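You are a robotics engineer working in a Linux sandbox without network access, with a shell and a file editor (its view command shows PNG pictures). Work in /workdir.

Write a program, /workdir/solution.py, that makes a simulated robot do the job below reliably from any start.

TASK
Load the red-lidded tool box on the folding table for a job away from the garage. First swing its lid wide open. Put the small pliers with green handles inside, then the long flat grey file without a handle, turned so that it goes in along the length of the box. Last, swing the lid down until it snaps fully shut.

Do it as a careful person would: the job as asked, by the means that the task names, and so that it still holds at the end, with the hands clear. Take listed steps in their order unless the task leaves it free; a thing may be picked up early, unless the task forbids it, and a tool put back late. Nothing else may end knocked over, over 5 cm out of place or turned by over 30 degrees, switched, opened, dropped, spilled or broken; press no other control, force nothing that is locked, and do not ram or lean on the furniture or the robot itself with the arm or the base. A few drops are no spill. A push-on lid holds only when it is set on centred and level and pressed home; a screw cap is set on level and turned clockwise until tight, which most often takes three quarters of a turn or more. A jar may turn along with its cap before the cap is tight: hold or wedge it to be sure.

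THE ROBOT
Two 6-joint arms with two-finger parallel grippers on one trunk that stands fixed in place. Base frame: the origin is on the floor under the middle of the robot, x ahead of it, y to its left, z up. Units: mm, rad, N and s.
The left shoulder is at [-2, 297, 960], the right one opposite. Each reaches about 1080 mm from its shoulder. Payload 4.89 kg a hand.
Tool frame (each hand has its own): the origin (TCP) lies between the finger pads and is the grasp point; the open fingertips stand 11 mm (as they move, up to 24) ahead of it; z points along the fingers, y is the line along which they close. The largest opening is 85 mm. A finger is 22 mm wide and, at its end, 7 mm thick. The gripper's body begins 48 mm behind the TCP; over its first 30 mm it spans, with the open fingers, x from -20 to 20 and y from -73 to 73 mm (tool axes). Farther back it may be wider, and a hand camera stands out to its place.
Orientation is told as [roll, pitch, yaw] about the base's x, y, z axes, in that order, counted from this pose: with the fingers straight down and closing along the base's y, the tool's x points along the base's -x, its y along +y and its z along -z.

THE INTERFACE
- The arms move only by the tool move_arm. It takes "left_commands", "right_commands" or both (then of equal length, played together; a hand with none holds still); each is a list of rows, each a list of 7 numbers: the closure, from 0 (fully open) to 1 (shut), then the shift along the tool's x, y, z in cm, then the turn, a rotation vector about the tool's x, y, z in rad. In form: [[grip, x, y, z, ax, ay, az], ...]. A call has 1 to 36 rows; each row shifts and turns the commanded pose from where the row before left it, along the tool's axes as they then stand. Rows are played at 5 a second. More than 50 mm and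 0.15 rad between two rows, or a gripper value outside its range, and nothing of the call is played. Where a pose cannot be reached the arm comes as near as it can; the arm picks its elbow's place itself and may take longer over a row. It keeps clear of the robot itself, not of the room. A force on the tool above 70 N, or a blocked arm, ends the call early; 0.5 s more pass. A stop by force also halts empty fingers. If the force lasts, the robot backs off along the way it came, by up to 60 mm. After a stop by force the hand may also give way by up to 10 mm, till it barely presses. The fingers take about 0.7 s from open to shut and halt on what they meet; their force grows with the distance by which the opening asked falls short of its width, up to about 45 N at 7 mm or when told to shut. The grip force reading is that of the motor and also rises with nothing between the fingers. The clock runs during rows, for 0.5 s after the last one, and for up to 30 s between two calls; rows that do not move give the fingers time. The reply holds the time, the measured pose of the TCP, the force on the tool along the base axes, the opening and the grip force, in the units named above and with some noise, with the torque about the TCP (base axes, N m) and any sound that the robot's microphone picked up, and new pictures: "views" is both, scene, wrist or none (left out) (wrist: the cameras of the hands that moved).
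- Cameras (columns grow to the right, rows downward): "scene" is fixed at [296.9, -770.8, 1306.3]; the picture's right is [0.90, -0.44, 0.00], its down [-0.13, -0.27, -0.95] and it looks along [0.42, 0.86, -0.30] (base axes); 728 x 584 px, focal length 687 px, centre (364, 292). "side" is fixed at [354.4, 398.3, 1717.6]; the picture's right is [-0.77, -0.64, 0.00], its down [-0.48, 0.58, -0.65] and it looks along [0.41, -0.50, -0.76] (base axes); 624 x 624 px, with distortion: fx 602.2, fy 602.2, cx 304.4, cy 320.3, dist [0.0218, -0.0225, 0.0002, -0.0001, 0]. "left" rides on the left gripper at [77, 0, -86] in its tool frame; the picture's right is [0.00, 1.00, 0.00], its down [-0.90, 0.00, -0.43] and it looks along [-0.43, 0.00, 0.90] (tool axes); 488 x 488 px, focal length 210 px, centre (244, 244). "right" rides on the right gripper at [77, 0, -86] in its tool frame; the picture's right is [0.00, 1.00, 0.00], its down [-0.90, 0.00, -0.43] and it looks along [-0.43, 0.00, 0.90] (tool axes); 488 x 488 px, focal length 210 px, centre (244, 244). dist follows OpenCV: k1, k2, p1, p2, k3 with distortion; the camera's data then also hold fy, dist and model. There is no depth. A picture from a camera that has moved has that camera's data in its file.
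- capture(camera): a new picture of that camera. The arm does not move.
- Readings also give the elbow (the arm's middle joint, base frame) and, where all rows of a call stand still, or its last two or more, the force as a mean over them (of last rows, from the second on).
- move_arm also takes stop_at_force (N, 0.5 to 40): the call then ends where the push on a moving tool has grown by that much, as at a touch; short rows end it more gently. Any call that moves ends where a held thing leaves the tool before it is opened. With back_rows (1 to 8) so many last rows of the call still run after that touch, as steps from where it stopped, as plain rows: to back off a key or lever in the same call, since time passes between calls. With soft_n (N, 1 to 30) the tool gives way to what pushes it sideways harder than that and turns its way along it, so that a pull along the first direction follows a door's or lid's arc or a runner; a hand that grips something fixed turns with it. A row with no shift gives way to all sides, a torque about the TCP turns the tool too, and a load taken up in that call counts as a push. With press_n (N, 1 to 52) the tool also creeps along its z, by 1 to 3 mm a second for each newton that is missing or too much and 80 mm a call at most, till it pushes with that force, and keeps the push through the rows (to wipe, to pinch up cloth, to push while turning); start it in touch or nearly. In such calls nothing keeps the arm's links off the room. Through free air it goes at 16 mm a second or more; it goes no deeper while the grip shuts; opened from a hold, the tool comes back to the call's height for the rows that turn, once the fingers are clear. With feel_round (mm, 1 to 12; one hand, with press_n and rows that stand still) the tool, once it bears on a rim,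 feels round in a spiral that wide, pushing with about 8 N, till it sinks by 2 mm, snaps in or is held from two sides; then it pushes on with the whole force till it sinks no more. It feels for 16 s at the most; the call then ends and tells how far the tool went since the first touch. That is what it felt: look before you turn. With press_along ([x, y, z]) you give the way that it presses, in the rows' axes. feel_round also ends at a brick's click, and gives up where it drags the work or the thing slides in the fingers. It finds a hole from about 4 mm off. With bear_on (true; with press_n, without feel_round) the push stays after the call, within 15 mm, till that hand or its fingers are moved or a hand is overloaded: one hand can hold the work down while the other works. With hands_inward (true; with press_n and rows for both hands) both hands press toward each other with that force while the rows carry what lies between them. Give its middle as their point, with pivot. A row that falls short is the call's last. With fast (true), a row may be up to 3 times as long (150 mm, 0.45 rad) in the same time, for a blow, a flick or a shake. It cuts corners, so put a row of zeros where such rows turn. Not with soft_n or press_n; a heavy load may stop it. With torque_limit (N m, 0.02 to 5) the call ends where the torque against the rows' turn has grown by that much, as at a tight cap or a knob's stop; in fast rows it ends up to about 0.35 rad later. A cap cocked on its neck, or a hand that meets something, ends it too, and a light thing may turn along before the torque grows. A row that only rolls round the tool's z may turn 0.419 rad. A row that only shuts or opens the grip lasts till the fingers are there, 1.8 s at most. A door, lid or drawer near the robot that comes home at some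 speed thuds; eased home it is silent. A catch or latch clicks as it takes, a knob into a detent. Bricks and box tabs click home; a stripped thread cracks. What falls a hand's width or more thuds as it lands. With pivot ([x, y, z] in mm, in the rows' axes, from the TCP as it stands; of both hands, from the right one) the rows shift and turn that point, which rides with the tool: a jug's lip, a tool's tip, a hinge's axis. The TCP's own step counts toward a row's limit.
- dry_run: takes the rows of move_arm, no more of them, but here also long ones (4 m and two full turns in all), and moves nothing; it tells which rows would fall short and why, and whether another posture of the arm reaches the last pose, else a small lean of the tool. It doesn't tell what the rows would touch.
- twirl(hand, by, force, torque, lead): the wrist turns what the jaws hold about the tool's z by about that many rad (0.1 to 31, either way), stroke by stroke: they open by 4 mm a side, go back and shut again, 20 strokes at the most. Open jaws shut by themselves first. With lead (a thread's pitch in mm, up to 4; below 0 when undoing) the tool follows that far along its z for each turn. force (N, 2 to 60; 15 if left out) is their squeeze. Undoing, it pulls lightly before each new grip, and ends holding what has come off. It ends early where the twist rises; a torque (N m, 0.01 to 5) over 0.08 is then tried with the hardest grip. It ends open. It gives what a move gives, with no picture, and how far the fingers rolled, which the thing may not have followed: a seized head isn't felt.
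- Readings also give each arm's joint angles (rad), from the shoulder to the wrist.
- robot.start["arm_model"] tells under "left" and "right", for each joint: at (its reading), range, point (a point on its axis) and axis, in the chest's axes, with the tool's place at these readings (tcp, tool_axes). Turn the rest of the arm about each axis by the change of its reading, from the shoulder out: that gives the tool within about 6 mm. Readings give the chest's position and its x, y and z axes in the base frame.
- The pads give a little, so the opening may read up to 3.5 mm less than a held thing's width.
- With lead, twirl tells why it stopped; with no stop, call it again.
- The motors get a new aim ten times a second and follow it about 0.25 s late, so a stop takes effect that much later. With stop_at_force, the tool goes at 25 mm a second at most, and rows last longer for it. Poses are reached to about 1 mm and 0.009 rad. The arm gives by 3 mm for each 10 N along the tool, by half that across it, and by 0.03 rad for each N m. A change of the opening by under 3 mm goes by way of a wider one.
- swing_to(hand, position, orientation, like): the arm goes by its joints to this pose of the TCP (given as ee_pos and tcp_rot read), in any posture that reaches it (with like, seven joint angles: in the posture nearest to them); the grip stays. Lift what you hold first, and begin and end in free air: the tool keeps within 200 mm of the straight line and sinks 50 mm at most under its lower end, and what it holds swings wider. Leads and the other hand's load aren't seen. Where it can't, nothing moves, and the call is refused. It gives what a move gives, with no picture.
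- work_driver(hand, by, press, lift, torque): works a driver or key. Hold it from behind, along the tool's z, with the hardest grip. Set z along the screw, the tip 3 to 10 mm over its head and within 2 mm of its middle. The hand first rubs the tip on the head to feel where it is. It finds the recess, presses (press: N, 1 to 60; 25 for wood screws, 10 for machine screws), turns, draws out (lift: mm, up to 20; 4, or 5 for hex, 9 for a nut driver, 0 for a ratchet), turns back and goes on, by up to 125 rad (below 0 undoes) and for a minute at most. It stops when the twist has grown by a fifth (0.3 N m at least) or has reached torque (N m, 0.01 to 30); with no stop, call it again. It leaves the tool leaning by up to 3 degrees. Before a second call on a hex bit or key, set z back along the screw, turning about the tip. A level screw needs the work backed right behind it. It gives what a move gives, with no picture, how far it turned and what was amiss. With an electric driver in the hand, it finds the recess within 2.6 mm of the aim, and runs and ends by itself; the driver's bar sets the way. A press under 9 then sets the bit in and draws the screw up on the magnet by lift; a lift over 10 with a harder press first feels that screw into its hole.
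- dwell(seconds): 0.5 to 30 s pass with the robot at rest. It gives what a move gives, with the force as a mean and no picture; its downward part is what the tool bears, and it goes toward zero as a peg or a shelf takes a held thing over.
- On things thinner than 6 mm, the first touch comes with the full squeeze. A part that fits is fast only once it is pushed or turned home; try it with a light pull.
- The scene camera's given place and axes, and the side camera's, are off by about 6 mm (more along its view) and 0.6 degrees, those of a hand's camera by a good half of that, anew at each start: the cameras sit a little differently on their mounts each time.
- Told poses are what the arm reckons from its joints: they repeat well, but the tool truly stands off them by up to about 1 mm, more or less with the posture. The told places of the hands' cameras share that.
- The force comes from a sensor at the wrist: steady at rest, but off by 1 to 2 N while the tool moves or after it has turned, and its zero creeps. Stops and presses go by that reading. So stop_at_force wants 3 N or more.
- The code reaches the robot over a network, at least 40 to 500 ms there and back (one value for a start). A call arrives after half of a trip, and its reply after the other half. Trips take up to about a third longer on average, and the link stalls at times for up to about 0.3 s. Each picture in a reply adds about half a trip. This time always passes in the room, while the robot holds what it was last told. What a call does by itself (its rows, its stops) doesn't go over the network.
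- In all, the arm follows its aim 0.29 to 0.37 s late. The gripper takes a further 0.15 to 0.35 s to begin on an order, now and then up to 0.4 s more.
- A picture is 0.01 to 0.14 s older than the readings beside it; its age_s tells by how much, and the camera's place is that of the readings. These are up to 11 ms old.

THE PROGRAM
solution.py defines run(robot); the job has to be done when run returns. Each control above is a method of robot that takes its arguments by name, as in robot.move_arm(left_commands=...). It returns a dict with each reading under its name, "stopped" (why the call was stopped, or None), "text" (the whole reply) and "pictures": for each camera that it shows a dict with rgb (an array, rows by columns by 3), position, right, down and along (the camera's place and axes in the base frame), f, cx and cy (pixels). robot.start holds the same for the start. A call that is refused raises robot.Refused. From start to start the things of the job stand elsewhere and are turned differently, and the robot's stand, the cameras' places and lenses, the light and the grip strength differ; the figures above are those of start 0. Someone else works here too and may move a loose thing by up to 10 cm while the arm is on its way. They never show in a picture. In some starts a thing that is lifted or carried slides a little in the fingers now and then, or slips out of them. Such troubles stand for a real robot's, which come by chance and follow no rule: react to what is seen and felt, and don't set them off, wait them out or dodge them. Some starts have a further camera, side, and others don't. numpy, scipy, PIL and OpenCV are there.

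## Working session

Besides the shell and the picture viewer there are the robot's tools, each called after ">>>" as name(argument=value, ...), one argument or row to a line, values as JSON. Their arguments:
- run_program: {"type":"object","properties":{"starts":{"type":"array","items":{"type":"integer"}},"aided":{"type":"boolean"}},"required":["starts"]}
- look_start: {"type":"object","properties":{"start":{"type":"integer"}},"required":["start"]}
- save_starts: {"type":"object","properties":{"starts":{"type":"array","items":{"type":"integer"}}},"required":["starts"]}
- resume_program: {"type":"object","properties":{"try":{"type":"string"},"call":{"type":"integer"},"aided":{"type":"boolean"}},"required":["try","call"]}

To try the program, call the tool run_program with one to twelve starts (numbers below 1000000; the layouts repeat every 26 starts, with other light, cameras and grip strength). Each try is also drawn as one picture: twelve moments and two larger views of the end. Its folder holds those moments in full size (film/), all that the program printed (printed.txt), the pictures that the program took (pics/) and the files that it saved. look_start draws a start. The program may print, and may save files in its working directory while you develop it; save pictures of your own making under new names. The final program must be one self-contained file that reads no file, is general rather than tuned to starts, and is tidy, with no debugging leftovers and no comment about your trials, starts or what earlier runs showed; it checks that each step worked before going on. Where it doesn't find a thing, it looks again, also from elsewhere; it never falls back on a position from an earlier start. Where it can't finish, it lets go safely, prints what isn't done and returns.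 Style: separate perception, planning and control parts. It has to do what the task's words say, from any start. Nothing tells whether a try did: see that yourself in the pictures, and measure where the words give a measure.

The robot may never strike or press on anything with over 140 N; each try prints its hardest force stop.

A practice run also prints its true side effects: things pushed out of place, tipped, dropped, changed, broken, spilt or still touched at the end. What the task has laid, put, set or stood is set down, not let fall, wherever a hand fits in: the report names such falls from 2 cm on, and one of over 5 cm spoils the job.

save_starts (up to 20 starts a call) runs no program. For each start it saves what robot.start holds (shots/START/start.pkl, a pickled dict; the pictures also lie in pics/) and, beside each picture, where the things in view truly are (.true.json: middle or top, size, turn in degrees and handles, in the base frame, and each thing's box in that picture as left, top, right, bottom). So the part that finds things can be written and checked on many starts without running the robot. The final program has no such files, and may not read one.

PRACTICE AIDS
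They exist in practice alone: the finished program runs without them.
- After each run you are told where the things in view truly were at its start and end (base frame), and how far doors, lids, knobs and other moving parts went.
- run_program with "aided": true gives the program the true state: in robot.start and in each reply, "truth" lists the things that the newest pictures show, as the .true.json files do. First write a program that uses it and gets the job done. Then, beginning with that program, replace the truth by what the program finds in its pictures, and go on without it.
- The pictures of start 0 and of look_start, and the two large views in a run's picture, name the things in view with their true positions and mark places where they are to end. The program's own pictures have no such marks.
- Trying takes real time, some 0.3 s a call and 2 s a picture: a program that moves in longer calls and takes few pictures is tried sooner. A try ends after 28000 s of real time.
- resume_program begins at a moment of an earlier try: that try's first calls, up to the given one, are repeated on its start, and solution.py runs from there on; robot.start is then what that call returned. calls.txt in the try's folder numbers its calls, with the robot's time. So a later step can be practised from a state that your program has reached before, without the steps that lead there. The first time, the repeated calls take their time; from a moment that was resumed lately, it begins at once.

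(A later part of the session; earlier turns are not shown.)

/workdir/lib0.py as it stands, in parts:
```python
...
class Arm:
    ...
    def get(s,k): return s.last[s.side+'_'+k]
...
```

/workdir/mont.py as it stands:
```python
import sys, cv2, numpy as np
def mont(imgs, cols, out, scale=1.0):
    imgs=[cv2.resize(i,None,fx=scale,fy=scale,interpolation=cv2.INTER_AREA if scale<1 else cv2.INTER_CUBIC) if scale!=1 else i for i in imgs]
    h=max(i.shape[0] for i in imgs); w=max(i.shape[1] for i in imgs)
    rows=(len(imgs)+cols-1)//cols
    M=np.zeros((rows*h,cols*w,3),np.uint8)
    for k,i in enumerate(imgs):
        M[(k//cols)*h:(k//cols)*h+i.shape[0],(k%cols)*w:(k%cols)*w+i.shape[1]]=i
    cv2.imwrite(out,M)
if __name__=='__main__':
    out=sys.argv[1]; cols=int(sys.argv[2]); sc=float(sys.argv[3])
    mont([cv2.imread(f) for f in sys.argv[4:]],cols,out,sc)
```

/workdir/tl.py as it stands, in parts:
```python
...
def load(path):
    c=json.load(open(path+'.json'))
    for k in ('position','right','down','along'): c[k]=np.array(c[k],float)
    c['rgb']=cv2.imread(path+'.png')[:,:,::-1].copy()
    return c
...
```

```bash
cd /workdir && cat src/2_perception.py
```

```text
# ======================================================================================
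# Perception
# ======================================================================================

def sample(image, pixels):
    """Values of an image at pixels given as [..., (column, row)]; zero outside it."""
    flat = np.clip(pixels, -1e4, 1e4).astype(np.float32).reshape(-1, 2)
    padded = np.zeros((-(-len(flat) // 1024) * 1024, 2), np.float32)
    padded[:len(flat)] = flat
    values = cv2.remap(image, padded.reshape(-1, 1024, 2), None, cv2.INTER_LINEAR)
    return values.ravel()[:len(flat)].reshape(pixels.shape[:-1])


def blur(image, sigma):
    return cv2.GaussianBlur(image, (0, 0), sigma)


class Mount:
    """How a camera truly sits: its shift and turn from the told pose, in its own axes."""
    SPREAD = np.array([2.5, 2.5, 5.0, 0.004, 0.004, 0.004])

    def __init__(self):
        self.error = np.zeros(6)
        self.brightest = None
        self.calibrated = False

    def calibrate(self, view):
        """Fit the mount to the open finger pads, which stay dark while the background changes."""
        self.brightest = view.grey if self.brightest is None else np.maximum(self.brightest, view.grey)
        half, tip = view.opening / 2.0, tip_reach(view.opening)
        edges = [((10, half + 1.5, tip - 2.5), (10, half + 5.0, tip - 2.5), (0, 0, 1), 6),
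                 ((5, half, tip), (-5, half, tip), (0, -1, 0), 8),
                 ((-11, half, tip - 7), (-11, half, tip - 30), (0, -1, 0), 12)]
        points, normals = [], []
        for mirror, (start, end, outward, count) in itertools.product(((1, -1, 1), (1, 1, 1)), edges):
            line = view.tool.to_base(np.linspace(start, end, count) * mirror)
            run = view.project(line[-1]) - view.project(line[0])
            normal = np.array([run[1], -run[0]]) / np.linalg.norm(run)
            away = view.project(line[0] + view.tool.axes @ np.multiply(outward, mirror)) - view.project(line[0])
            points.append(line)
            normals.append(np.tile(normal * np.sign(normal @ away), (count, 1)))
        points, normals = np.concatenate(points), np.concatenate(normals)
        traces = [Trace(-self.brightest, lambda error: view.project(points, error), normals, 1.0)]
        error = np.zeros(6)
        for reach in (16, 8, 4, 2, 2):
            error, agreement = pull_to_edges(error, np.zeros(6), self.SPREAD, traces, reach)
        if agreement > 0.9:
            self.error, self.calibrated = error, True


class View:
    """A picture with its camera. That of a hand also has the hand's pose and opening."""

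    def __init__(self, picture, mount=None, tool=None, opening=None):
        self.picture, self.tool, self.opening = picture, tool, opening
        self.mount = mount or Mount()
        axes = np.stack([picture[key] for key in ("right", "down", "along")], 1)
        self.told = Pose(np.asarray(picture["position"], float), Rotation.from_matrix(axes).as_matrix())
        self.focal = np.array([picture["f"], picture.get("fy", picture["f"])], float)
        self.centre = np.array([picture["cx"], picture["cy"]], float) - 0.5
        self.shape = picture["rgb"].shape[:2]

    def pose(self, error=None):
        error = self.mount.error if error is None else error
        return Pose(self.told.to_base(error[:3]), self.told.axes @ turn(error[3:]))

    def depth(self, points):
        return self.pose().to_local(points)[..., 2]

    def project(self, points, error=None):
        local = self.pose(error).to_local(points)
        flat = local[..., :2] / np.maximum(local[..., 2:], 1e-3)
        if self.picture.get("dist") is not None:
            k1, k2, _, _, k3 = self.picture["dist"]
            square = np.minimum((flat ** 2).sum(-1, keepdims=True), 1.0)
            flat = flat * (1.0 + square * (k1 + square * (k2 + square * k3)))
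        return flat * self.focal + self.centre

    def rays(self, pixels):
        flat = (np.asarray(pixels, float) - self.centre) / self.focal
        return np.concatenate([flat, np.ones_like(flat[..., :1])], -1) @ self.pose().axes.T

    def on_level(self, pixels, z):
        """Where the rays through pixels meet a level plane; far away where they do not."""
        origin, rays = self.pose().position, self.rays(pixels)
        return origin + rays * (z - origin[2]) / np.minimum(rays[..., 2:], -1e-3)

    @cached_property
    def colours(self):
        """The red, green and blue planes, with the colour cast taken out."""
        rgb = self.picture["rgb"][..., :3].astype(np.float32)
        high, low = rgb.max(2), rgb.min(2)
        plain = rgb[(high > 50) & (high < 250) & (high - low < 0.35 * high)]
        if len(plain) > 500:
            cast = np.median(plain / plain.mean(1, keepdims=True), 0)
            rgb = np.minimum(rgb / cast, 255.0 / cast.max())
        return cv2.split(rgb)

    @cached_property
    def grey(self):
        return self.picture["rgb"][..., :3].astype(np.float32).mean(2)

    @cached_property
    def shade(self):
        """Brightness on a scale where a contrast is the same in light and in shadow."""
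        return np.log(self.grey + 12.0)

    @cached_property
    def warmth(self):
        red, _, blue = self.colours
        return np.log(red + 12.0) - np.log(blue + 12.0)

    @cached_property
    def redness(self):
        red, green, blue = self.colours
        return red - green - np.abs(green - blue)

    @cached_property
    def is_red(self):
        return np.clip((blur(self.redness, 1.0) / blur(self.colours[0] + 20.0, 1.0) - 0.10) / 0.12, 0.0, 1.0)

    @cached_property
    def is_teal(self):
        red, green, blue = (blur(plane, 0.7) for plane in self.colours)
        tealness = np.minimum(green, blue + 6.0) - red - np.maximum(blue - green, 0.0)
        return np.clip((tealness / (green + 20.0) - 0.05) / 0.10, 0.0, 1.0)

    @cached_property
    def is_busy(self):
        """High at edges and on the speckled floor, low on the bare table."""
        smooth = blur(self.shade, 0.7)
        slope = np.hypot(cv2.Sobel(smooth, -1, 1, 0), cv2.Sobel(smooth, -1, 0, 1)) / 8.0
        return np.clip((slope - 0.02) / 0.05, 0.0, 1.0)

    @cached_property
    def uncovered(self):
        """One where the camera's own hand is not in the way."""
        rows, columns = np.indices(self.shape)
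        free = (np.minimum(rows, columns) > 1) & (rows < self.shape[0] - 2) & (columns < self.shape[1] - 2)
        if self.tool is not None:
            half, tip = self.opening / 2.0, tip_reach(self.opening)
            margin = 3.0 if self.mount.calibrated else 9.0
            for side in (-1, 1):
                outer, inner, palm = self.project(self.tool.to_base(
                    [(10, side * (half + 8), tip - 2), (-11, side * half, tip), (20, 0, -46)]))
                skyline = outer[1] - margin + 0.42 * np.maximum(side * (columns - outer[0]), 0.0)
                free &= ((rows < skyline) | (side * (columns - inner[0]) < -margin)) & (rows < palm[1] - 20.0)
        return free.astype(np.float32)

    def cover(self, points):
        """One where the convex hull of points lies in the picture."""
        mask = np.zeros(self.shape, np.float32)
        ahead = points[self.depth(points) > 5.0]
        if len(ahead) > 2:
            cv2.fillConvexPoly(mask, cv2.convexHull(np.round(self.project(ahead)).astype(np.int32)), 1.0)
        return mask

    def surface(self, box, inside):
        """One where the picture shows the box's floor (inside) or the level round the box."""
        def ring(grow, height):
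            return box.frame.to_base(rounded_outline(*(box.HALF + grow), 12.0, height))

        if inside:
            shown = self.cover(ring(-box.WALL, box.RIM)) * self.cover(ring(-box.TAPER - box.WALL, box.FLOOR))
        else:
            shown = 1.0 - self.cover(np.concatenate([ring(2.0, box.RIM), ring(-box.TAPER, 0.0)]))
        return self.uncovered * shown * (1.0 - self.cover(box.lid_frame.to_base(box.lid_shell())))


# ---- fitting ---------------------------------------------------------------------------

@dataclass
class Trace:
    """Points on a model's outline in an image whose values fall along their normals."""
    image: np.ndarray
    locate: object
    normals: np.ndarray
    noise: float


def steepest_fall(image, pixels, normals, reach):
    """How far along its normal from each pixel the image falls fastest, and by how much."""
    steps = np.arange(-reach - 1.0, reach + 1.01, 0.25)
    profile = sample(image, pixels[:, None] + steps[:, None] * normals[:, None])
    fall, steps = profile[:, :-8] - profile[:, 8:], steps[4:-4]
    strength = fall.max(1)
    weight = np.maximum(fall - 0.6 * strength[:, None], 0.0) * (np.abs(steps - steps[fall.argmax(1), None]) < 2.0)
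    return (weight * steps).sum(1) / (weight.sum(1) + 1e-9), strength


def pull_to_edges(numbers, prior, spread, traces, reach):
    """Fit a model's numbers to the edges within reach. Also gives the share of points that agree."""
    targets = []
    for trace in traces:
        pixels = trace.locate(numbers)
        offset, strength = steepest_fall(trace.image, pixels, trace.normals, reach)
        targets.append(((pixels * trace.normals).sum(1) + offset, strength > 12.0))

    def misses(trial):
        return [((trace.locate(trial) * trace.normals).sum(1) - target)[found]
                for trace, (target, found) in zip(traces, targets)]

    def residuals(trial):
        scale = reach / 4.0
        tempered = [np.sign(miss) * scale * np.sqrt(np.log1p((miss / scale) ** 2)) / trace.noise
                    for trace, miss in zip(traces, misses(trial))]
        return np.concatenate(tempered + [(trial - prior) / spread])

    numbers = least_squares(residuals, numbers, x_scale=spread, max_nfev=20).x
    agreeing = sum((np.abs(miss) < trace.noise).sum() for trace, miss in zip(traces, misses(numbers)))
    return numbers, agreeing / max(sum(len(trace.normals) for trace in traces), 1)


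def climb(score, start, spread, rounds=8, count=150):
    """The numbers near start with the best score, by a cross-entropy search, and that score."""
    random = np.random.default_rng(0)
    best, spread = np.asarray(start, float), np.asarray(spread, float)
    for _ in range(rounds):
        trials = np.vstack([best, best + spread * random.standard_normal((count, len(best)))])
        elite = trials[np.argsort(-score(trials))[:count // 10]]
        best, spread = elite.mean(0), 0.3 * spread + 0.7 * elite.std(0)
    return best, float(score(best[None])[0])


def blobs(mask, least_area, most):
    """The pixels of the largest patches of a mask."""
    _, labels, stats, _ = cv2.connectedComponentsWithStats(mask.astype(np.uint8))
    areas = stats[1:, cv2.CC_STAT_AREA]
    return [np.argwhere(labels == index + 1)[:, ::-1] for index in np.argsort(-areas)[:most]
            if areas[index] >= least_area]


# ---- the box ---------------------------------------------------------------------------

def lid_overlap(views, trials):
    """For each set of box numbers, how well the lid covers red and is ringed by other colours."""
    inner = grid(np.linspace(-88, 88, 5), np.linspace(-184, 184, 9), [0.0]) + Box.LID_MIDDLE
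    ring = np.concatenate([rounded_outline(*(Box.LID_HALF[:2] + gap), 20.0, 0.0)[::3] for gap in (22, 48)])
    model = np.concatenate([inner, ring + Box.LID_MIDDLE])
    weights = np.r_[np.full(len(inner), 0.5 / len(inner)), np.full(len(ring), -0.5 / len(ring))]
    points = np.array([Box(*numbers).lid_frame.to_base(model) for numbers in trials])
    return sum(sample((2.0 * view.is_red - 1.0) * view.uncovered, view.project(points)) @ weights for view in views)


def lid_trace(view, box):
    """The lid's silhouette in a view, less its fittings, its glaring top and what the hand covers."""
    shell = Box.lid_shell()
    eye = box.lid_frame.to_local(view.pose().position)
    from_below = view.pose().position[2] < box.table + box.RIM
    if from_below:  # The body hides all of a shut lid that lies under the line of sight to its seam.
        front = Box.LID_MIDDLE[0] - Box.LID_HALF[0]
        shell = shell[shell[:, 0] < front + Box.LID_CORNER]
        shell[:, 2] = np.maximum(shell[:, 2], shell[0, 2] + (shell[:, 0] - front) * eye[2] / (eye[0] - front))
    shell = shell[view.depth(box.lid_frame.to_base(shell)) > 20.0]
    if len(shell) < 3:
        return None
    pixels = view.project(box.lid_frame.to_base(shell))
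    hull = cv2.convexHull(pixels.astype(np.float32), returnPoints=False)[:, 0]
    points, normals = [], []
    for first, second in zip(hull, np.roll(hull, -1)):
        run = pixels[second] - pixels[first]
        count = int(min(np.linalg.norm(run) / 5.0 + 0.6, 100))
        points += [shell[first] + (shell[second] - shell[first]) * (k + 0.5) / count for k in range(count)]
        normals += [np.array([run[1], -run[0]]) / np.linalg.norm(run)] * count
    if not points:
        return None
    points, normals = np.array(points), np.array(normals)
    aside = np.abs(points[:, 1])
    fittings = (points[:, 0] < -200.0) & (points[:, 2] < 30.0) & ((aside < 42.0) | (np.abs(aside - 112.0) < 32.0))
    glare = from_below & (points[:, 2] > 35.0)
    keep = ~fittings & ~glare & (sample(view.uncovered, view.project(box.lid_frame.to_base(points))) > 0.99)
    if not keep.any():
        return None
    return Trace(view.redness, lambda numbers: view.project(Box(*numbers).lid_frame.to_base(points[keep])),
                 normals[keep], 2.0 if view.mount.calibrated else 8.0)


def fit_box(views, guess, spread):
    """The box whose lid best fits the red outline, and the share of the outline that agrees."""
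    numbers, agreement = guess.numbers, 0.0
    for reach in (20, 12, 6, 3, 2):
        traces = [trace for trace in (lid_trace(view, Box(*numbers)) for view in views) if trace]
        if sum(len(trace.normals) for trace in traces) < 30:
            return guess, 0.0
        numbers, agreement = pull_to_edges(numbers, guess.numbers, np.asarray(spread, float), traces, reach)
    return Box(*numbers), agreement


def find_box(views):
    """Search the views for the shut box, facing the robot and within its reach."""
    seeds = []
    for view in views:
        for patch in blobs(view.is_red * view.uncovered > 0.5, 400, 3):
            spots = view.pose().position + view.rays(patch.mean(0)) * np.arange(200.0, 2200.0, 25.0)[:, None]
            seeds += [(x, y, z - Box.HINGE[2] - Box.LID_MIDDLE[2], yaw, 0.0)
                      for x, y, z in spots if 350 < x < 1200 and abs(y) < 800 and 550 < z < 1200
                      for yaw in range(-60, 61, 20)]
    if not seeds:
        return None
    seed = seeds[int(np.argmax(lid_overlap(views, seeds)))]
    numbers, overlap = climb(lambda trials: lid_overlap(views, trials), seed, (35, 35, 25, 10, 0))
    return fit_box(views, Box(*numbers), (25, 25, 25, 8, 0.01))[0] if overlap > 0.5 else None


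def find_box_again(views, last):
    """Search the table round the box's last place, with the lid shut, open or in between."""
    def score(trials):
        return lid_overlap(views, trials)

    found = [climb(score, replace(last, lid=lid).numbers, (50, 50, 0, 10, 8)) for lid in (0.0, 50.0, Box.LID_STOP)]
    return Box(*max(found, key=lambda result: result[1])[0])


# ---- the tools -------------------------------------------------------------------------

def find_pliers(view, box, inside, near, radius):
    """The pliers within radius of a point, by their two green sleeves, and how sure that is."""
    level = box.table + (box.FLOOR if inside else 0.0)
    height = level + Pliers.THICKNESS / 2.0 + 1.0
    surface = view.surface(box, inside)
    on_sleeve = grid(between(29, 105, 6), (-3.5, 0.0, 3.5), [0])
    beside = np.concatenate([grid(between(29, 105, 6), (-8.5, 8.5), [0]), grid((15, 20, 114, 119), (-2, 2), [0])])
    along, across = np.concatenate([on_sleeve, beside]).T[:2]
    weights = np.r_[np.full(len(on_sleeve), 0.25 / len(on_sleeve)), np.full(len(beside), -0.25 / len(beside))]
    field = (2.0 * view.is_teal - 1.0) * surface

    def read(image, trials):
        plan = Pliers.on_handles(along, across, np.clip(trials[:, 3], -2.0, Pliers.MAX_SPREAD + 2.0))
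        spots = (plan[..., 0] + 1j * plan[..., 1] - 66.0) * np.exp(1j * np.radians(trials[:, 2, None, None]))
        spots += trials[:, 0, None, None] + 1j * trials[:, 1, None, None]
        return sample(image, view.project(np.stack([spots.real, spots.imag, np.full(spots.shape, height)], -1)))

    def score(trials):
        return (read(field, trials) @ weights).sum(1)

    found = []
    for patch in blobs(view.is_teal * surface > 0.5, 15, 6):
        spots = view.on_level(patch, height)[:, :2]
        middle = spots.mean(0)
        if np.linalg.norm(middle - near[:2]) > radius:
            continue
        axis = np.linalg.eigh(np.cov(spots.T))[1][:, 1]
        for way in (axis, -axis):
            yaw, normal = np.degrees(np.arctan2(way[1], way[0])), np.array([-way[1], way[0]])
            seeds = np.array([(*(middle - side * normal * (14.0 + 0.58 * spread) - slide * way),
                               yaw - side * (2.0 + spread / 2.0), spread)
                              for side in (-1, 0, 1) for spread in range(0, 29, 4) for slide in (-25, -12, 0, 12, 25)])
            found.append(climb(score, seeds[int(np.argmax(score(seeds)))], (3, 3, 4, 3), rounds=12))
    if not found:
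        return None, 0.0
    numbers, match = max(found, key=lambda result: result[1])
    shown = float(read(surface, numbers[None]).mean())
    joint = numbers[:2] - 66.0 * about("z", numbers[2])[:2, 0]
    pliers = Pliers(*joint, level, wrap(numbers[2]), float(np.clip(numbers[3], 0.0, Pliers.MAX_SPREAD)))
    return pliers, match / max(shown, 0.4)


def scan_for_blade(view, surface, level, centre, radius, step, yaws, signs):
    """The best match of a flat strip of the blade's size, darker (+1) or lighter (-1) than its ground."""
    count = int((radius + 0.6 * File.BLADE) / step)
    offsets = step * np.arange(-count, count + 1)
    xs, ys = np.meshgrid(centre[0] + offsets, centre[1] + offsets)
    pixels = view.project(np.stack([xs, ys, np.full(xs.shape, level + File.THICKNESS)], -1))
    # Seen against the table the blade is warmer in colour, even where it mirrors as much light.
    sheet = np.dstack([sample(image, pixels) for image in (view.shade, view.shade - 3.0 * view.warmth, surface)])
    too_far = np.hypot(*np.meshgrid(offsets, offsets)) > radius
    inner, outer = round((File.WIDTH / 2.0 - 2.2) / step), round((File.WIDTH / 2.0 + 1.8) / step)

    def lengthwise(image, length):
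        """The mean along the rows over that length."""
        return cv2.blur(image, (2 * round(length / 2.0 / step) + 1, 1), borderType=cv2.BORDER_CONSTANT)

    best = (-1.0, None)
    for yaw in yaws:
        warp = cv2.getRotationMatrix2D((count, count), float(yaw), 1.0)
        shade, tone, shown = cv2.split(lengthwise(cv2.warpAffine(sheet, warp, xs.shape), 10.0))
        shown = ((np.roll(shown, outer, 0) > 0.99) & (np.roll(shown, -outer, 0) > 0.99)).astype(np.float32)
        steps = [np.roll(tone, side * outer, 0) - np.roll(tone, side * inner, 0) for side in (-1, 1)]
        contrast = np.maximum(np.max([np.minimum(sign * steps[0], sign * steps[1]) for sign in signs], 0), 0.0)
        unevenness = cv2.morphologyEx(shade, cv2.MORPH_GRADIENT, np.ones((2 * round(6.0 / step) + 1, 1)))
        evidence = shown * contrast / (contrast + 0.04) * np.clip((0.3 - unevenness) / 0.15, 0.0, 1.0)
        on_blade = lengthwise(evidence, File.BLADE)
        past_ends = 1.3 * lengthwise(evidence, 1.3 * File.BLADE) - on_blade
        match = (on_blade - past_ends) / np.maximum(lengthwise(shown, File.BLADE), 0.7)
        match[too_far] = -1.0
        _, top, _, spot = cv2.minMaxLoc(match)
        if top > best[0]:
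            shift = about("z", yaw)[:2, :2] @ ((np.array(spot) - count) * step)
            best = (top, File(*(centre[:2] + shift), level, float(yaw)))
    return best[::-1]


def find_file(view, box, inside, near, radius):
    """The file within radius of a point, by the long edges of its blade, and how sure that is."""
    level = box.table + (box.FLOOR if inside else 0.0)
    surface, signs = view.surface(box, inside), (1, -1) if inside else (1,)
    rough, _ = scan_for_blade(view, surface, level, near, radius, 2.0, np.arange(0.0, 180.0, 1.5), signs)
    yaws = rough.yaw + np.arange(-1.5, 1.51, 0.3)
    return scan_for_blade(view, surface, level, rough.frame.position, 14.0, 0.5, yaws, signs)


FINDERS = {Pliers: (find_pliers, 0.55), File: (find_file, 0.45)}


def find_tool(kind, views, box, inside, near, radius):
    """The tool of that kind in the first of the views that shows it surely, or None."""
    finder, least = FINDERS[kind]
    for view in views:
        tool, sureness = finder(view, box, inside, near, radius)
        if sureness > least:
            return tool
    return None


class Clutter:
    """What a view tells of the table: 0 where it is bare, 1 on other things and off its edge."""
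    UNSEEN = 0.25

    def __init__(self, view, box, tool):
        self.view, self.level = view, tool.level
        surface = view.surface(box, box.holds(tool.middle))
        self.image = view.is_busy * surface + self.UNSEEN * (1.0 - surface)
        self.own = cKDTree(tool.body[:, :2])

    def at(self, points):
        """The mean over points, those on the tool itself counting as bare."""
        pixels = self.view.project(np.c_[points[:, :2], np.full(len(points), self.level + 2.0)])
        values = sample(self.image - self.UNSEEN, pixels) + self.UNSEEN
        return float(np.mean(values * (self.own.query(points[:, :2])[0] > 5.0)))
```

```bash
cd /workdir && cat lib0.py; cat e6.py; cat lg.py; cat t3.py; ls runs
```

```text
import json, time
import numpy as np
import cv2
from scipy.spatial.transform import Rotation as Ro
R0=np.diag([-1.,1.,-1.])
def rot(axis,deg):
    return Ro.from_rotvec(np.radians(deg)*np.array({'x':[1,0,0],'y':[0,1,0],'z':[0,0,1]}[axis],float)).as_matrix()
def ori(yaw=0,pitch=0,roll=0,spin=0):
    # pitch>0: fingers lean forward
    return rot('z',yaw)@rot('y',-pitch)@rot('x',roll)@rot('z',spin)@R0
class Arm:
    def __init__(s,robot,side,st):
        s.r=robot; s.side=side; s.st=st; s.grip=0.0
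    @property
    def last(s): return s.st['last']
    @property
    def pos(s): return np.array(s.last[s.side+'_ee_pos'],float)
    @property
    def R(s): return Ro.from_euler('xyz',s.last[s.side+'_tcp_rot']).as_matrix()@R0
    def get(s,k): return s.last[s.side+'_'+k]
    def rows(s,way,step=40,turn=0.13,grip=None):
        p,R=s.pos,s.R; out=[]
        g=s.grip if grip is None else grip
        for q,Q in way:
            q=np.array(q,float)
            if Q is None: Q=R
            w=Ro.from_matrix(R.T@Q).as_rotvec()
            n=max(1,int(np.ceil(max(np.linalg.norm(q-p)/step,np.linalg.norm(w)/turn))))
            d=(q-p)/n; dR=Ro.from_rotvec(w/n).as_matrix()
            for i in range(n):
                out.append([g]+list(R.T@d/10)+list(w/n)); R=R@dR
            p=q
        return [[float(v) for v in r] for r in out]
    def play(s,rows,tag='',**kw):
        for i in range(0,len(rows),36):
            r=s.r.move_arm(**{s.side+'_commands':rows[i:i+36]},**kw)
            s.st['last']=r; s.grip=rows[i:i+36][-1][0]
            s.log(tag)
            if r['stopped']: break
        return r
    def log(s,tag=''):
        r=s.last
        extra=[l for l in r['text'].split('\n') if not l.startswith(("left","right","chest","clock"))]
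        print(f"{tag} t={r['clock']} {s.side} p={s.get('ee_pos')} r={s.get('tcp_rot')} F={s.get('force')} T={s.get('torque')} o={s.get('opening')} g={s.get('grasp_force')} st={r['stopped']} {extra}")
    def go(s,p,R=None,grip=None,step=40,turn=0.13,tag='',settle=0,**kw):
        rows=s.rows([(p,R)],step,turn,grip)
        rows+= [[rows[-1][0],0,0,0,0,0,0]]*settle
        return s.play(rows,tag,**kw)
    def path(s,way,grip=None,step=40,turn=0.13,tag='',**kw):
        return s.play(s.rows(way,step,turn,grip),tag,**kw)
    def setgrip(s,g,n=2,**kw):
        return s.play([[g,0,0,0,0,0,0]]*n,'grip',**kw)
def truth(r,name):
    t=r['truth']
    if isinstance(t,dict): t=t['things']
    for x in t:
        if x['name']==name: return x
def tipz(w):
    s=0.656-(85-w)/2/57.15
    return 11+57.15*(np.sqrt(1-s*s)-0.755)*13/13.8
def wrows(arm,way,step=20,turn=0.1):
    # way: list of (pos,R,grip)
    p,R,g=arm.pos,arm.R,arm.grip; out=[]
    for q,Q,G in way:
        q=np.array(q,float); w=Ro.from_matrix(R.T@Q).as_rotvec()
        n=max(1,int(np.ceil(max(np.linalg.norm(q-p)/step,np.linalg.norm(w)/turn))))
        d=(q-p)/n; dR=Ro.from_rotvec(w/n).as_matrix()
        for i in range(n):
            out.append([g+(G-g)*(i+1)/n]+list(R.T@d/10)+list(w/n)); R=R@dR
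        p=q; g=G
    return [[float(v) for v in r] for r in out]
def TT(st):
    r=st['last']
    if r.get('truth'):
        a=truth(r,'tool box lid'); b=truth(r,'tool box')
        print('      ->',a and a['now'], a and a['pivot'], b and (b['yaw'],b['tilt']))
class Arm2(Arm):
    def __init__(s,*a):
        super().__init__(*a); s.sync()
    def sync(s): s.cp=s.mpos; s.cR=s.mR
    @property
    def mpos(s): return np.array(s.last[s.side+'_ee_pos'],float)
    @property
    def mR(s): return Ro.from_euler('xyz',s.last[s.side+'_tcp_rot']).as_matrix()@R0
    @property
    def pos(s): return s.cp
    @property
    def R(s): return s.cR
    def play(s,rows,tag='',**kw):
        for i in range(0,len(rows),36):
            r=s.r.move_arm(**{s.side+'_commands':rows[i:i+36]},**(kw if i+36>=len(rows) else {**kw,'views':'none'}))
            s.st['last']=r; s.grip=rows[i:i+36][-1][0]
            for w in rows[i:i+36]:
                s.cp=s.cp+s.cR@np.array(w[1:4])*10; s.cR=s.cR@Ro.from_rotvec(w[4:]).as_matrix()
            s.log(tag)
            if r['stopped']: s.sync(); break
        return r
    def log(s,tag=''):
        r=s.last
        extra=[l for l in r['text'].split('\n') if not l.startswith(('left','right','chest','clock'))]
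        e=np.round(s.mpos-s.cp,1); w=np.round(Ro.from_matrix(s.mR@s.cR.T).as_rotvec()*1000)
        print(f"{tag} t={r['clock']} p={s.get('ee_pos')} e={e} {w} F={s.get('force')} o={s.get('opening')} g={s.get('grasp_force')} {(r['stopped'] or '')[:70]} {[x for x in extra if not x.startswith('stopped')] or ''}")
import pickle
LOG=[]
def keep(st,tag):
    r=st['last']
    LOG.append({'tag':tag,**{k:v for k,v in r.items() if k!='text'}})
def TI(st,*names):
    r=st['last']
    for n in names:
        a=truth(r,n) if r.get('truth') else None
        if a: print('      ->',n,a['centre'],a.get('yaw'),a.get('tilt'),a.get('foot_top_z'),a.get('now',''))
def lidpose(pv,phi,w,back=0,g=None,tw=70,du=0):
    K=np.array([215,5.3])
    a=np.clip(phi,0,60)
    f=np.radians(phi); eu=np.array([-np.cos(f),0,np.sin(f)]); ev=np.array([np.sin(f),0,np.cos(f)])
    Q=ori(0,90-phi+a,0,0)
    k=pv+(K[0]+du)*eu+K[1]*ev
    return k-Q@np.array([11-3.2,0,tipz(tw)-2.8+back]),Q,(1-w/85 if g is None else g)
def run(robot):
    import sys
    old=sys.stdout; sys.stdout=open('log.txt','w')
    try: job(robot)
    finally:
        sys.stdout.close(); sys.stdout=old; pickle.dump(LOG,open('log.pkl','wb'))
def job(robot):
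    st={'last':robot.start}
    L=Arm2(robot,'left',st); R=Arm2(robot,'right',st)
    lid=truth(robot.start,'tool box lid'); pv=np.array(lid['pivot']); bc=np.array(truth(robot.start,'tool box')['centre']); bc[2]=740
    def do(A,way,tag,settle=1,step=12,**kw):
        kw.setdefault('views','wrist')
        rows=wrows(A,way,step); rows+=[[rows[-1][0],0,0,0,0,0,0]]*settle
        A.play(rows,tag,**kw); keep(st,tag)
    L.go([380,380,1250],ori())
    for p,Q in [([-150,0,400],ori()),([-130,80,330],ori(0,0,0,60)),([-130,-60,330],ori(0,0,0,-60)),([-200,0,250],ori(0,45))]:
        do(R,[(bc+p,Q,0)],'calR',step=40)
    G=1-55/85
    do(R,[lidpose(pv,0,85,70)],'pre',step=40)
    do(R,[lidpose(pv,0,85)],'at',step=12,views='none')
    do(R,[lidpose(pv,0,85,g=G)],'pinch',settle=4)
    do(R,[lidpose(pv,p,0,g=G) for p in [0.5,1,2,4]+list(range(6,103,4))],'102',step=20); TT(st)
    do(R,[lidpose(pv,102,85)],'release',settle=3,views='none')
    do(R,[lidpose(pv,102,85,60)],'away',step=30); TT(st)
    do(R,[(bc+[-150,0,400],ori(0,35),0)],'open',step=40)
    do(R,[(bc+[-60,0,300],ori(),0)],'empty',step=40)
    R.go([380,-380,1250],ori())
    pl=truth(robot.start,'small pliers'); c=np.array(pl['centre']); c[2]=740
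    for p,Q in [([-40,0,300],ori()),([-20,60,240],ori(0,0,0,-67)),([20,0,240],ori(0,0,0,50)),([-60,40,200],ori(0,30))]:
        do(L,[(c+p,Q,0)],'calL',step=40)
    pl=truth(st['last'],'small pliers'); c=np.array(pl['centre']); c[2]=740; TI(st,'small pliers')
    y=np.radians(pl['yaw']); a=np.array([np.cos(y),np.sin(y),0]); b=np.array([np.sin(y),-np.cos(y),0])
    g=c+a*25-b*10; Q=ori(0,0,0,pl['yaw']-180)
    do(L,[(g+[0,0,120],Q,1-22/85)],'over',step=40)
    do(L,[(g+[0,0,45],Q,1-22/85)],'over2',step=20); TI(st,'small pliers')
    do(L,[(g+[0,0,18],Q,1-22/85)],'touch',step=3,stop_at_force=5,settle=0); TI(st,'small pliers')
    z=L.mpos[2]; print('z',z)
    g[2]=z+1.5
    do(L,[(g,Q,1-22/85)],'up',views='none')
    L.setgrip(1,5,views='wrist'); TI(st,'small pliers','small pliers handle')
    do(L,[(g+[0,0,30],Q,1)],'lift',step=8); TI(st,'small pliers','small pliers handle')
    do(L,[(g+[0,0,170],Q,1)],'lift',step=25); TI(st,'small pliers','small pliers handle')
    Q=ori(0,0,0,-90); t=bc+[10,90,0]; t[2]=g[2]
    do(L,[(t+[0,0,170],Q,1)],'carry',step=25); TI(st,'small pliers','small pliers handle')
    do(L,[(t+[0,0,25],Q,1)],'lower',step=20,views='none'); TI(st,'small pliers','small pliers handle')
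    do(L,[(t+[0,0,-5],Q,1)],'touch',step=3,stop_at_force=4,settle=0); TI(st,'small pliers','small pliers handle')
    L.setgrip(1-21/85,4,views='wrist'); TI(st,'small pliers','small pliers handle')
    do(L,[(t+[0,0,170],Q,L.grip)],'up',step=25); TI(st,'small pliers','small pliers handle')
    L.go([380,380,1250],ori())
    fl=truth(robot.start,'flat file'); c=np.array(fl['centre']); c[2]=740
    do(R,[(c+[-30,0,260],ori(),0)],'file',step=40)
    fl=truth(st['last'],'flat file'); c=np.array(fl['centre']); c[2]=740; TI(st,'flat file')
    y=np.radians(fl['yaw']); a=np.array([np.cos(y),np.sin(y),0]); g=c-a*14
    if bc[0]-100-g[0]<72:
        Q=ori(fl['yaw']%180-90,20); tip=np.array([11,0,tipz(50)]); G=1-50/85
        do(R,[(g+[-40,0,130]-Q@tip,Q,G)],'over',step=40)
        do(R,[(g+[0,0,20]-Q@tip,Q,G)],'over2',step=20); TI(st,'flat file')
        do(R,[(g+[0,0,-3]-Q@tip,Q,G)],'touch',step=3,stop_at_force=5,settle=0); TI(st,'flat file'); print(R.mpos+Q@tip)
        g2=g.copy(); g2[0]=bc[0]-100-80; g2[2]=(R.mpos+Q@tip)[2]-1; Q2=ori(0,20)
        do(R,[(g2-Q2@tip,Q2,G)],'drag',step=4,press_n=8,press_along=[float(v) for v in Q.T@[0,0,-1]],views='wrist'); TI(st,'flat file')
        do(R,[(g2+[0,0,150]-Q2@tip,Q2,G)],'up',step=25); TI(st,'flat file')
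        fl=truth(st['last'],'flat file'); c=np.array(fl['centre']); c[2]=740
        y=np.radians(fl['yaw']); a=np.array([np.cos(y),np.sin(y),0]); g=c-a*14
    Q=ori(0,0,0,fl['yaw']%180); G=1-38/85
    do(R,[(g+[0,0,170],Q,G)],'over',step=40)
    do(R,[(g+[0,0,45],Q,G)],'over2',step=20,views='wrist'); TI(st,'flat file')
    do(R,[(g+[0,0,18],Q,G)],'touch',step=3,stop_at_force=5,settle=0); TI(st,'flat file')
    g[2]=R.mpos[2]+1.5
    do(R,[(g,Q,G)],'up',views='none')
    R.setgrip(1,5,views='wrist'); TI(st,'flat file')
    do(R,[(g+[0,0,30],Q,1)],'lift',step=8); TI(st,'flat file')
    do(R,[(g+[0,0,160],Q,1)],'lift',step=25); TI(st,'flat file')
    Q=ori(0,0,0,90); t=bc+[-20,-25,0]; t[2]=g[2]
    do(R,[(t+[0,0,160],Q,1)],'carry',step=25); TI(st,'flat file')
    do(R,[(t+[0,0,25],Q,1)],'lower',step=20,views='wrist'); TI(st,'flat file')
    do(R,[(t+[0,0,-5],Q,1)],'touch',step=3,stop_at_force=4,settle=0); TI(st,'flat file')
    R.setgrip(1-34/85,4,views='wrist'); TI(st,'flat file')
    do(R,[(t+[0,0,170],Q,R.grip)],'up',step=25); TI(st,'flat file','small pliers','tool box')
    do(R,[(bc+[-60,0,300],ori(),0)],'check',step=40)
import pickle, numpy as np, cv2
from mont import mont
RUNS=['008_start5']+['009_start%d'%i for i in (1,2,3,4,6,7,9,11)]
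def log(run): return pickle.load(open(f'/workdir/runs/{run}/log.pkl','rb'))
def tr(e,name):
    t=e.get('truth')
    if not t: return None
    if isinstance(t,dict): t=t['things']
    for x in t:
        if x['name']==name: return x
def lab(im,s):
    im=np.ascontiguousarray(im[:,:,::-1]); cv2.putText(im,s,(4,14),0,0.5,(0,255,255),1); return im
import time, glob, json
from sol import *
from lg import *
def tool(r,side): return Pose(np.array(r[side+'_ee_pos'],float),Rotation.from_euler('xyz',r[side+'_tcp_rot']).as_matrix()@np.diag([-1.,1,-1]))
def mkview(r,name,mounts,cal=True):
    if name in('left','right'):
        v=View(r['pictures'][name],mounts[name],tool(r,name),r[name+'_opening'])
        if cal and v.opening>84: mounts[name].calibrate(v)
        return v
    return View(r['pictures'][name])
def tbox(b,l): return np.array([(b['centre'][0]+l['pivot'][0]-105.5)/2,(b['centre'][1]+l['pivot'][1])/2,740,b['yaw']+90,l['now']])
def shot(i):
    s=pickle.load(open(f'shots/{i}/start.pkl','rb')); T={}
    for f in glob.glob(f'shots/{i}/pics/*.true.json'):
        for t in json.load(open(f))['things']: T[t['name']]=t
    return s,T
if __name__=='__main__':
  for i in range(26):
    s,T=shot(i); M={'left':Mount(),'right':Mount()}
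    t=time.time(); V=[mkview(s,n,M) for n in s['pictures']]
    b=find_box(V); tb=tbox(T['tool box'],T['tool box lid'])
    b2=find_box([v for v,n in zip(V,s['pictures']) if n!='side'])
    print(i,len(V),M['left'].calibrated,M['right'].calibrated,None if b is None else np.round(b.numbers-tb,1),None if b2 is None else np.round(b2.numbers-tb,1),round(time.time()-t,1))
003_start0
004_start0
005_start0
006_start0
007_start0
008_start5
009_start1
009_start11
009_start2
009_start3
009_start4
009_start6
009_start7
009_start9
```

View /workdir/start0/pics/000_scene.png

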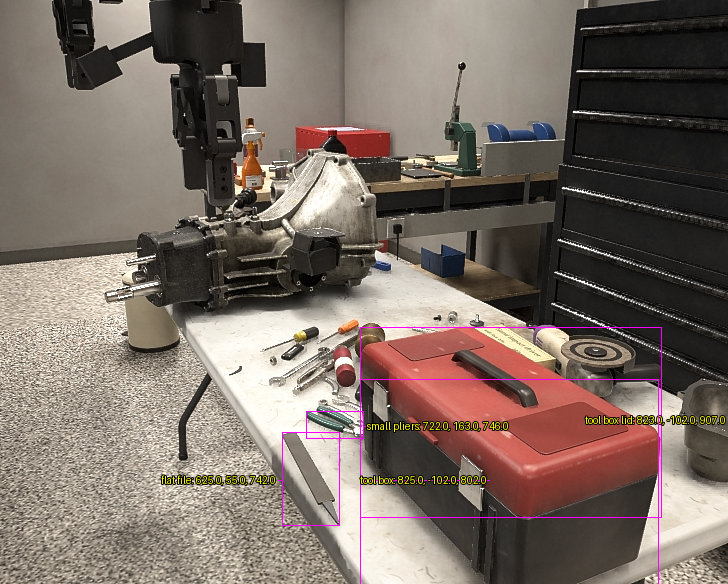

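View /workdir/start0/pics/000_side.png

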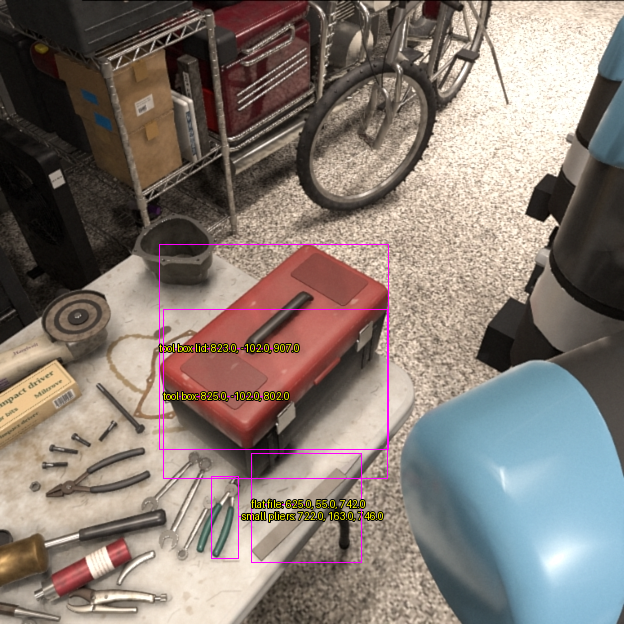

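```bash
cd /workdir && cut -c1-230 runs/009_start1/log.txt; cat t6.py; python3 - <<'E'
import pickle,json,glob
s=pickle.load(open('shots/0/start.pkl','rb'))
print(s.keys())
print(json.dumps(s['arm_model']['right'])[:2500])
T={}
for f in glob.glob('shots/0/pics/*.true.json'):
    for t in json.load(open(f))['things']: T[t['name']]=t
for k,t in T.items(): print(k,t.get('centre'),t.get('size'),t.get('yaw'))
E
```

```text
 t=2.2 p=[379.9, 379.6, 1249.9] e=[-0.1 -0.4 -0.1] [-5.  0. -2.] F=[0.3, -0.2, 0.4] o=85.2 g=0.0  
calR t=5.1 p=[624.8, -102.5, 1139.6] e=[-0.2  0.5 -0.4] [ 0. -0. -2.] F=[-0.3, 0.3, -0.2] o=85.2 g=0.0  
calR t=8.5 p=[645.0, -23.3, 1069.2] e=[-0.  -0.3 -0.8] [-3. -1. -3.] F=[2.6, 1.1, -0.6] o=85.2 g=0.0  
calR t=13.9 p=[645.5, -163.1, 1069.6] e=[ 0.5 -0.1 -0.4] [ 2. -5. -4.] F=[-1.4, -0.4, 0.9] o=85.2 g=0.1  
calR t=17.7 p=[574.4, -103.1, 990.4] e=[-0.6 -0.1  0.4] [ 1. -2. -3.] F=[1.1, 0.3, 0.8] o=85.2 g=0.0  
pre t=20.6 p=[581.5, -101.9, 877.8] e=[-0.1  0.1 -0.3] [0. 2. 4.] F=[1.7, 1.1, 0.9] o=85.2 g=0.1  
at t=23.0 p=[651.8, -101.8, 877.7] e=[ 0.2  0.2 -0.4] [0. 2. 1.] F=[2.0, 0.5, 1.6] o=85.2 g=0.0  
pinch t=25.3 p=[651.7, -101.8, 877.8] e=[ 0.1  0.2 -0.3] [0. 2. 4.] F=[0.7, 0.1, 0.5] o=70.0 g=40.8  
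102 t=32.4 p=[925.2, -101.1, 1088.9] e=[ 0.   0.9 -0.1] [-1. -3. -1.] F=[1.3, 1.0, -3.9] o=70.0 g=40.5  
      -> 102.1 [881.0, -102.0, 865.0] (-90.0, 0)
release t=34.9 p=[925.3, -101.1, 1088.9] e=[ 0.1  0.9 -0.1] [-1. -3. -1.] F=[1.3, 0.6, 0.4] o=85.2 g=0.0  
away t=36.4 p=[880.6, -101.6, 1128.4] e=[ 0.   0.4 -0.7] [-1. -3. -1.] F=[1.7, 0.6, -0.2] o=85.2 g=0.0  
      -> 105.0 [881.0, -103.0, 865.0] (-90.0, 0)
open t=38.9 p=[624.9, -103.0, 1139.3] e=[-0.1 -0.  -0.7] [ 0. -1.  5.] F=[1.5, 0.4, 0.8] o=85.2 g=0.1  
empty t=41.5 p=[714.8, -103.1, 1039.9] e=[-0.2 -0.1 -0.1] [-3. -4.  4.] F=[0.6, 0.0, 0.6] o=85.2 g=0.0  
 t=45.3 p=[379.6, -379.5, 1250.0] e=[-0.4  0.5 -0. ] [2. 0. 3.] F=[-0.4, -0.1, -0.5] o=85.2 g=0.1  
calL t=48.4 p=[631.9, 162.6, 1039.4] e=[-0.1 -0.4 -0.6] [ 0.  2. -2.] F=[0.5, -0.1, 1.0] o=85.2 g=0.0  
calL t=52.0 p=[652.8, 222.1, 979.9] e=[ 0.8 -0.9 -0.1] [ 1.  4. -1.] F=[2.8, -0.2, 0.4] o=85.2 g=0.1  
calL t=57.5 p=[692.5, 162.3, 980.2] e=[ 0.5 -0.7  0.2] [-0.  3. -4.] F=[-1.9, 0.2, 0.2] o=85.2 g=0.0  
calL t=60.9 p=[612.8, 203.1, 940.1] e=[0.8 0.1 0.1] [ 0. -2.  2.] F=[0.7, -1.5, -0.4] o=85.2 g=0.0  
      -> small pliers [672.0, 163.0, 746.0] 113.0 0 [740.0, 752.0] 
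over t=64.7 p=[653.8, 181.5, 860.0] e=[ 0.8 -0.6 -0. ] [-1.  2. -4.] F=[3.1, 0.4, -0.1] o=22.0 g=0.0  
over2 t=66.7 p=[653.5, 181.2, 785.2] e=[ 0.5 -0.9  0.2] [-1.  2. -2.] F=[3.1, -0.2, 0.5] o=22.0 g=0.0  
      -> small pliers [672.0, 163.0, 746.0] 113.0 0 [740.0, 752.0] 
touch t=69.5 p=[653.8, 181.2, 764.0] e=[ 0.8 -0.9  6. ] [-1.  2. -2.] F=[-0.6, -0.6, 1.4] o=22.0 g=0.2 stopped in row 9 (left hand): the force on the tool changed by as much 
      -> small pliers [673.0, 163.0, 746.0] 113.0 0 [740.0, 752.0] 
z 764.0
up t=70.9 p=[652.8, 181.8, 765.2] e=[-0.2 -0.3 -0.3] [-1.  2. -2.] F=[-0.2, -0.4, -0.1] o=22.0 g=0.0  
grip t=73.4 p=[652.2, 182.3, 765.2] e=[-0.8  0.2 -0.3] [ 0. -0. -2.] F=[-0.3, -1.0, -0.3] o=12.4 g=41.1  
      -> small pliers [671.0, 162.0, 746.0] 111.0 0 [740.0, 752.0] 
      -> small pliers handle [682.0, 178.0, 746.0] None None None -1.5
lift t=75.4 p=[652.6, 182.2, 795.4] e=[-0.4  0.1 -0.1] [ 1.  3. -2.] F=[-0.2, -0.1, -2.3] o=12.4 g=40.9  
      -> small pliers [672.0, 162.0, 776.0] 112.0 0 [770.0, 782.0] 
      -> small pliers handle [683.0, 178.0, 776.0] None None None -1.5
lift t=77.8 p=[652.7, 182.3, 935.3] e=[-0.3  0.2 -0.2] [ 1.  3. -2.] F=[-0.1, 0.0, -2.6] o=12.4 g=41.1  
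      -> small pliers [672.0, 162.0, 916.0] 112.0 0 [910.0, 922.0] 
      -> small pliers handle [683.0, 178.0, 916.0] None None None -1.5
carry t=81.0 p=[784.8, -12.9, 935.1] e=[-0.2  0.1 -0.4] [-2. -1.  6.] F=[0.8, 0.2, -1.5] o=12.4 g=41.0  
      -> small pliers [794.0, -39.0, 916.0] 89.0 0 [910.0, 922.0] 
      -> small pliers handle [811.0, -29.0, 916.0] None None None -1.5
lower t=83.8 p=[784.8, -12.6, 790.1] e=[-0.2  0.4 -0.4] [-2. -1.  6.] F=[0.8, -0.3, -1.7] o=12.4 g=40.8  
      -> small pliers [795.0, -39.0, 771.0] 89.0 0 [765.0, 777.0] 
      -> small pliers handle [811.0, -29.0, 771.0] None None None -1.5
touch t=86.6 p=[785.0, -12.6, 770.0] e=[-0.   0.4  9.5] [ 0. -3.  6.] F=[0.3, -0.5, 1.4] o=12.4 g=40.6 stopped in row 10 (left hand): the force on the tool changed by as muc 
      -> small pliers [795.0, -39.0, 751.0] 89.0 0 [745.0, 757.0] 
      -> small pliers handle [811.0, -29.0, 751.0] None None None -1.4
grip t=89.0 p=[785.0, -12.6, 770.1] e=[0.  0.  0.1] [0. 0. 0.] F=[-0.4, -0.9, 0.0] o=20.8 g=0.1  
      -> small pliers [795.0, -39.0, 751.0] 89.0 0 [745.0, 757.0] 
      -> small pliers handle [811.0, -29.0, 751.0] None None None -1.4
up t=91.7 p=[785.4, -13.4, 935.3] e=[ 0.4 -0.4 -0.2] [ 5.  2. -3.] F=[-0.4, 0.2, -0.8] o=20.8 g=0.1  
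      -> small pliers [795.0, -39.0, 751.0] 89.0 0 [745.0, 757.0] 
      -> small pliers handle [811.0, -29.0, 751.0] None None None -1.4
 t=96.1 p=[382.2, 381.3, 1250.2] e=[2.2 1.3 0.2] [-4. -2. -5.] F=[-3.4, 0.4, 0.2] o=20.8 g=0.0  
file t=100.0 p=[564.2, 43.2, 999.4] e=[-1.8  1.2 -0.6] [-0.  2.  5.] F=[0.4, 0.4, 0.5] o=85.2 g=0.0  
      -> flat file [596.0, 42.0, 742.0] -90.0 0 [740.0, 744.0] 
over t=104.4 p=[594.2, 57.8, 910.3] e=[-1.8  1.8  0.3] [-0.  5.  5.] F=[2.7, 1.0, -0.4] o=37.6 g=0.1  
over2 t=107.0 p=[593.9, 57.6, 785.0] e=[-2.1  1.6  0. ] [-0.  5.  5.] F=[2.4, 1.0, -0.7] o=37.6 g=0.0  
      -> flat file [596.0, 42.0, 742.0] -90.0 0 [740.0, 744.0] 
touch t=109.9 p=[594.1, 57.7, 762.7] e=[-1.9  1.7  4.7] [-0.  3.  5.] F=[0.3, 0.5, 1.6] o=37.6 g=0.1 stopped in row 9 (right hand): the force on the tool changed by as muc 
      -> flat file [596.0, 42.0, 742.0] -90.0 0 [740.0, 744.0] 
up t=111.3 p=[596.4, 55.6, 763.6] e=[ 0.4 -0.4 -0.6] [-0.  5.  5.] F=[0.9, 0.4, -0.3] o=37.6 g=0.0  
grip t=113.9 p=[596.3, 55.7, 763.8] e=[ 0.3 -0.3 -0.4] [ 2. -9.  3.] F=[0.9, 0.8, -0.1] o=24.8 g=40.6  
      -> flat file [597.0, 42.0, 742.0] -90.0 0 [740.0, 744.0] 
lift t=115.9 p=[595.7, 55.4, 793.9] e=[-0.3 -0.6 -0.3] [ 2. -7.  5.] F=[1.0, 0.3, -2.9] o=24.4 g=40.5  
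      -> flat file [596.0, 42.0, 772.0] -90.0 0 [770.0, 775.0] 
lift t=118.3 p=[595.7, 55.4, 924.7] e=[-0.3 -0.6  0.5] [ 2. -7.  5.] F=[0.4, 0.8, -2.7] o=24.4 g=40.9  
      -> flat file [596.0, 42.0, 903.0] -90.0 0 [901.0, 905.0] 
carry t=121.5 p=[754.5, -127.8, 924.5] e=[-0.5  0.2  0.3] [ 2. -9.  5.] F=[0.6, 0.5, -2.7] o=24.4 g=40.9  
      -> flat file [755.0, -142.0, 903.0] -90.0 0 [900.0, 905.0] 
lower t=124.2 p=[754.9, -128.3, 789.3] e=[-0.1 -0.3  0.1] [ 2. -9.  5.] F=[0.4, 0.7, -1.9] o=24.4 g=40.8  
      -> flat file [755.0, -142.0, 768.0] -90.0 0 [765.0, 770.0] 
touch t=127.2 p=[755.0, -128.4, 768.7] e=[ 0.  -0.4  9.5] [ 3. -7.  5.] F=[-0.1, -0.3, -1.4] o=24.4 g=41.0 stopped in row 10 (right hand): the force on the tool changed by as mu 
      -> flat file [755.0, -142.0, 747.0] -90.0 0 [745.0, 749.0] 
grip t=129.4 p=[755.1, -128.3, 768.5] e=[ 0.1  0.1 -0.2] [-5.  4.  0.] F=[0.7, -0.5, -0.2] o=34.0 g=0.1  
      -> flat file [755.0, -142.0, 747.0] -90.0 0 [744.0, 749.0] 
up t=132.0 p=[755.5, -127.6, 933.1] e=[ 0.5  0.4 -1.1] [-2.  3. -6.] F=[-0.7, -0.4, -0.3] o=34.0 g=0.1  
      -> flat file [755.0, -142.0, 747.0] -90.0 0 [744.0, 749.0] 
      -> small pliers [795.0, -39.0, 751.0] 89.0 0 [745.0, 757.0] 
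      -> tool box [775.0, -103.0, 802.0] -90.0 0 [740.0, 864.0] 
check t=136.4 p=[716.5, -102.2, 1039.3] e=[ 1.5  0.8 -0.7] [-2. -0.  2.] F=[-2.7, -0.9, 0.1] o=85.2 g=0.0  
from t3 import *
import sys
np.set_printoptions(suppress=True,linewidth=200)
for run in RUNS[int(sys.argv[1]):int(sys.argv[2])]:
    i=int(run.split('start')[1]); s,T=shot(i); M={'left':Mount(),'right':Mount()}; L=log(run); tb=tbox(T['tool box'],T['tool box lid'])
    V=[(e,side,mkview(e,side,M)) for e in L for side in e['pictures']]
    print(run); lid=0
    for e,side,v in V:
        if e['tag']=='102': lid=105
        if e['tag'] in('pre','pinch','102','away','touch','lift','carry','lower','drag','up'): continue
        box=Box(*tb[:4],lid); line=f"{e['tag']:6s}{side[0]}"
        for name,kind in (('small pliers',Pliers),('flat file',File)):
            t=tr(e,name); T[name]=t or T[name]; t=T[name]; c=np.array(t['centre']); inside=box.holds(c); t0=time.time()
            tool_,q=FINDERS[kind][0](v,box,inside,np.array([box.x-100,box.y+100,740]) if not inside else box.frame.position,450 if not inside else 100)
            if tool_ is None: line+=' '*33; continue
            d=(np.array([tool_.x,tool_.y,0])-c)@about('z',t['yaw']); dy=wrap(tool_.yaw-t['yaw'])
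            if kind is File: d[0]+=22; dy=wrap(2*dy)/2
            else: d=(tool_.frame.to_base([66,0,0])-c)@about('z',t['yaw'])-[26,-4.5,0]
            line+=f" {'*' if inside else ' '} {q:5.2f} {d[0]:5.0f}{d[1]:7.1f}{dy:6.1f} {getattr(tool_,'spread',0):4.1f}|"
        print(line)
dict_keys(['stopped', 'text', 'clock', 'left_ee_pos', 'left_tcp_rot', 'left_force', 'left_torque', 'left_opening', 'left_grasp_force', 'left_joint angles', 'left_elbow', 'right_ee_pos', 'right_tcp_rot', 'right_force', 'right_torque', 'right_opening', 'right_grasp_force', 'right_joint angles', 'right_elbow', 'chest position', 'chest axes', 'pictures', 'arm_model'])
{"at": [0.29164, -0.10228, 0.0, 1.48423, 1.38021, 1.57219, 0.29025], "range": [[-2.96706, 2.96706], [-1.65806, 1.95477], [0.0, 0.0], [0.03491, 2.86234], [-1.15192, 4.76475], [-2.96706, 2.96706], [-3.05433, 3.05433]], "point": [[60.0, -420.0, 0.0], [20.3, -287.8, 0.0], [20.3, -287.8, 0.0], [16.5, -425.8, 422.8], [385.2, -315.1, 496.4], [348.7, -193.4, 496.4], [444.4, -164.9, 396.2]], "axis": [[0.0, 0.0, 1.0], [-0.2875, 0.9578, 0.0], [0.0, 0.0, 0.0], [-0.2875, 0.9578, 0.0], [0.2875, -0.9578, 0.0], [-0.9578, -0.2875, 0.0017], [-0.0012, -0.0018, -1.0]], "slides": [false, false, false, false, false, false, false], "tcp": [444.2, -165.1, 254.2], "tool_axes": [[-1.0, -0.0013, 0.0012], [-0.0013, 1.0, -0.0018], [-0.0012, -0.0018, -1.0]]}
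tool box lid [823.0, -102.0, 907.0] None None
small pliers [722.0, 163.0, 746.0] [136.0, 33.0, 12.0] 113.0
tool box [825.0, -102.0, 802.0] [400.0, 208.0, 123.0] -90.0
flat file [625.0, 55.0, 742.0] [253.0, 25.0, 4.0] -95.0
```

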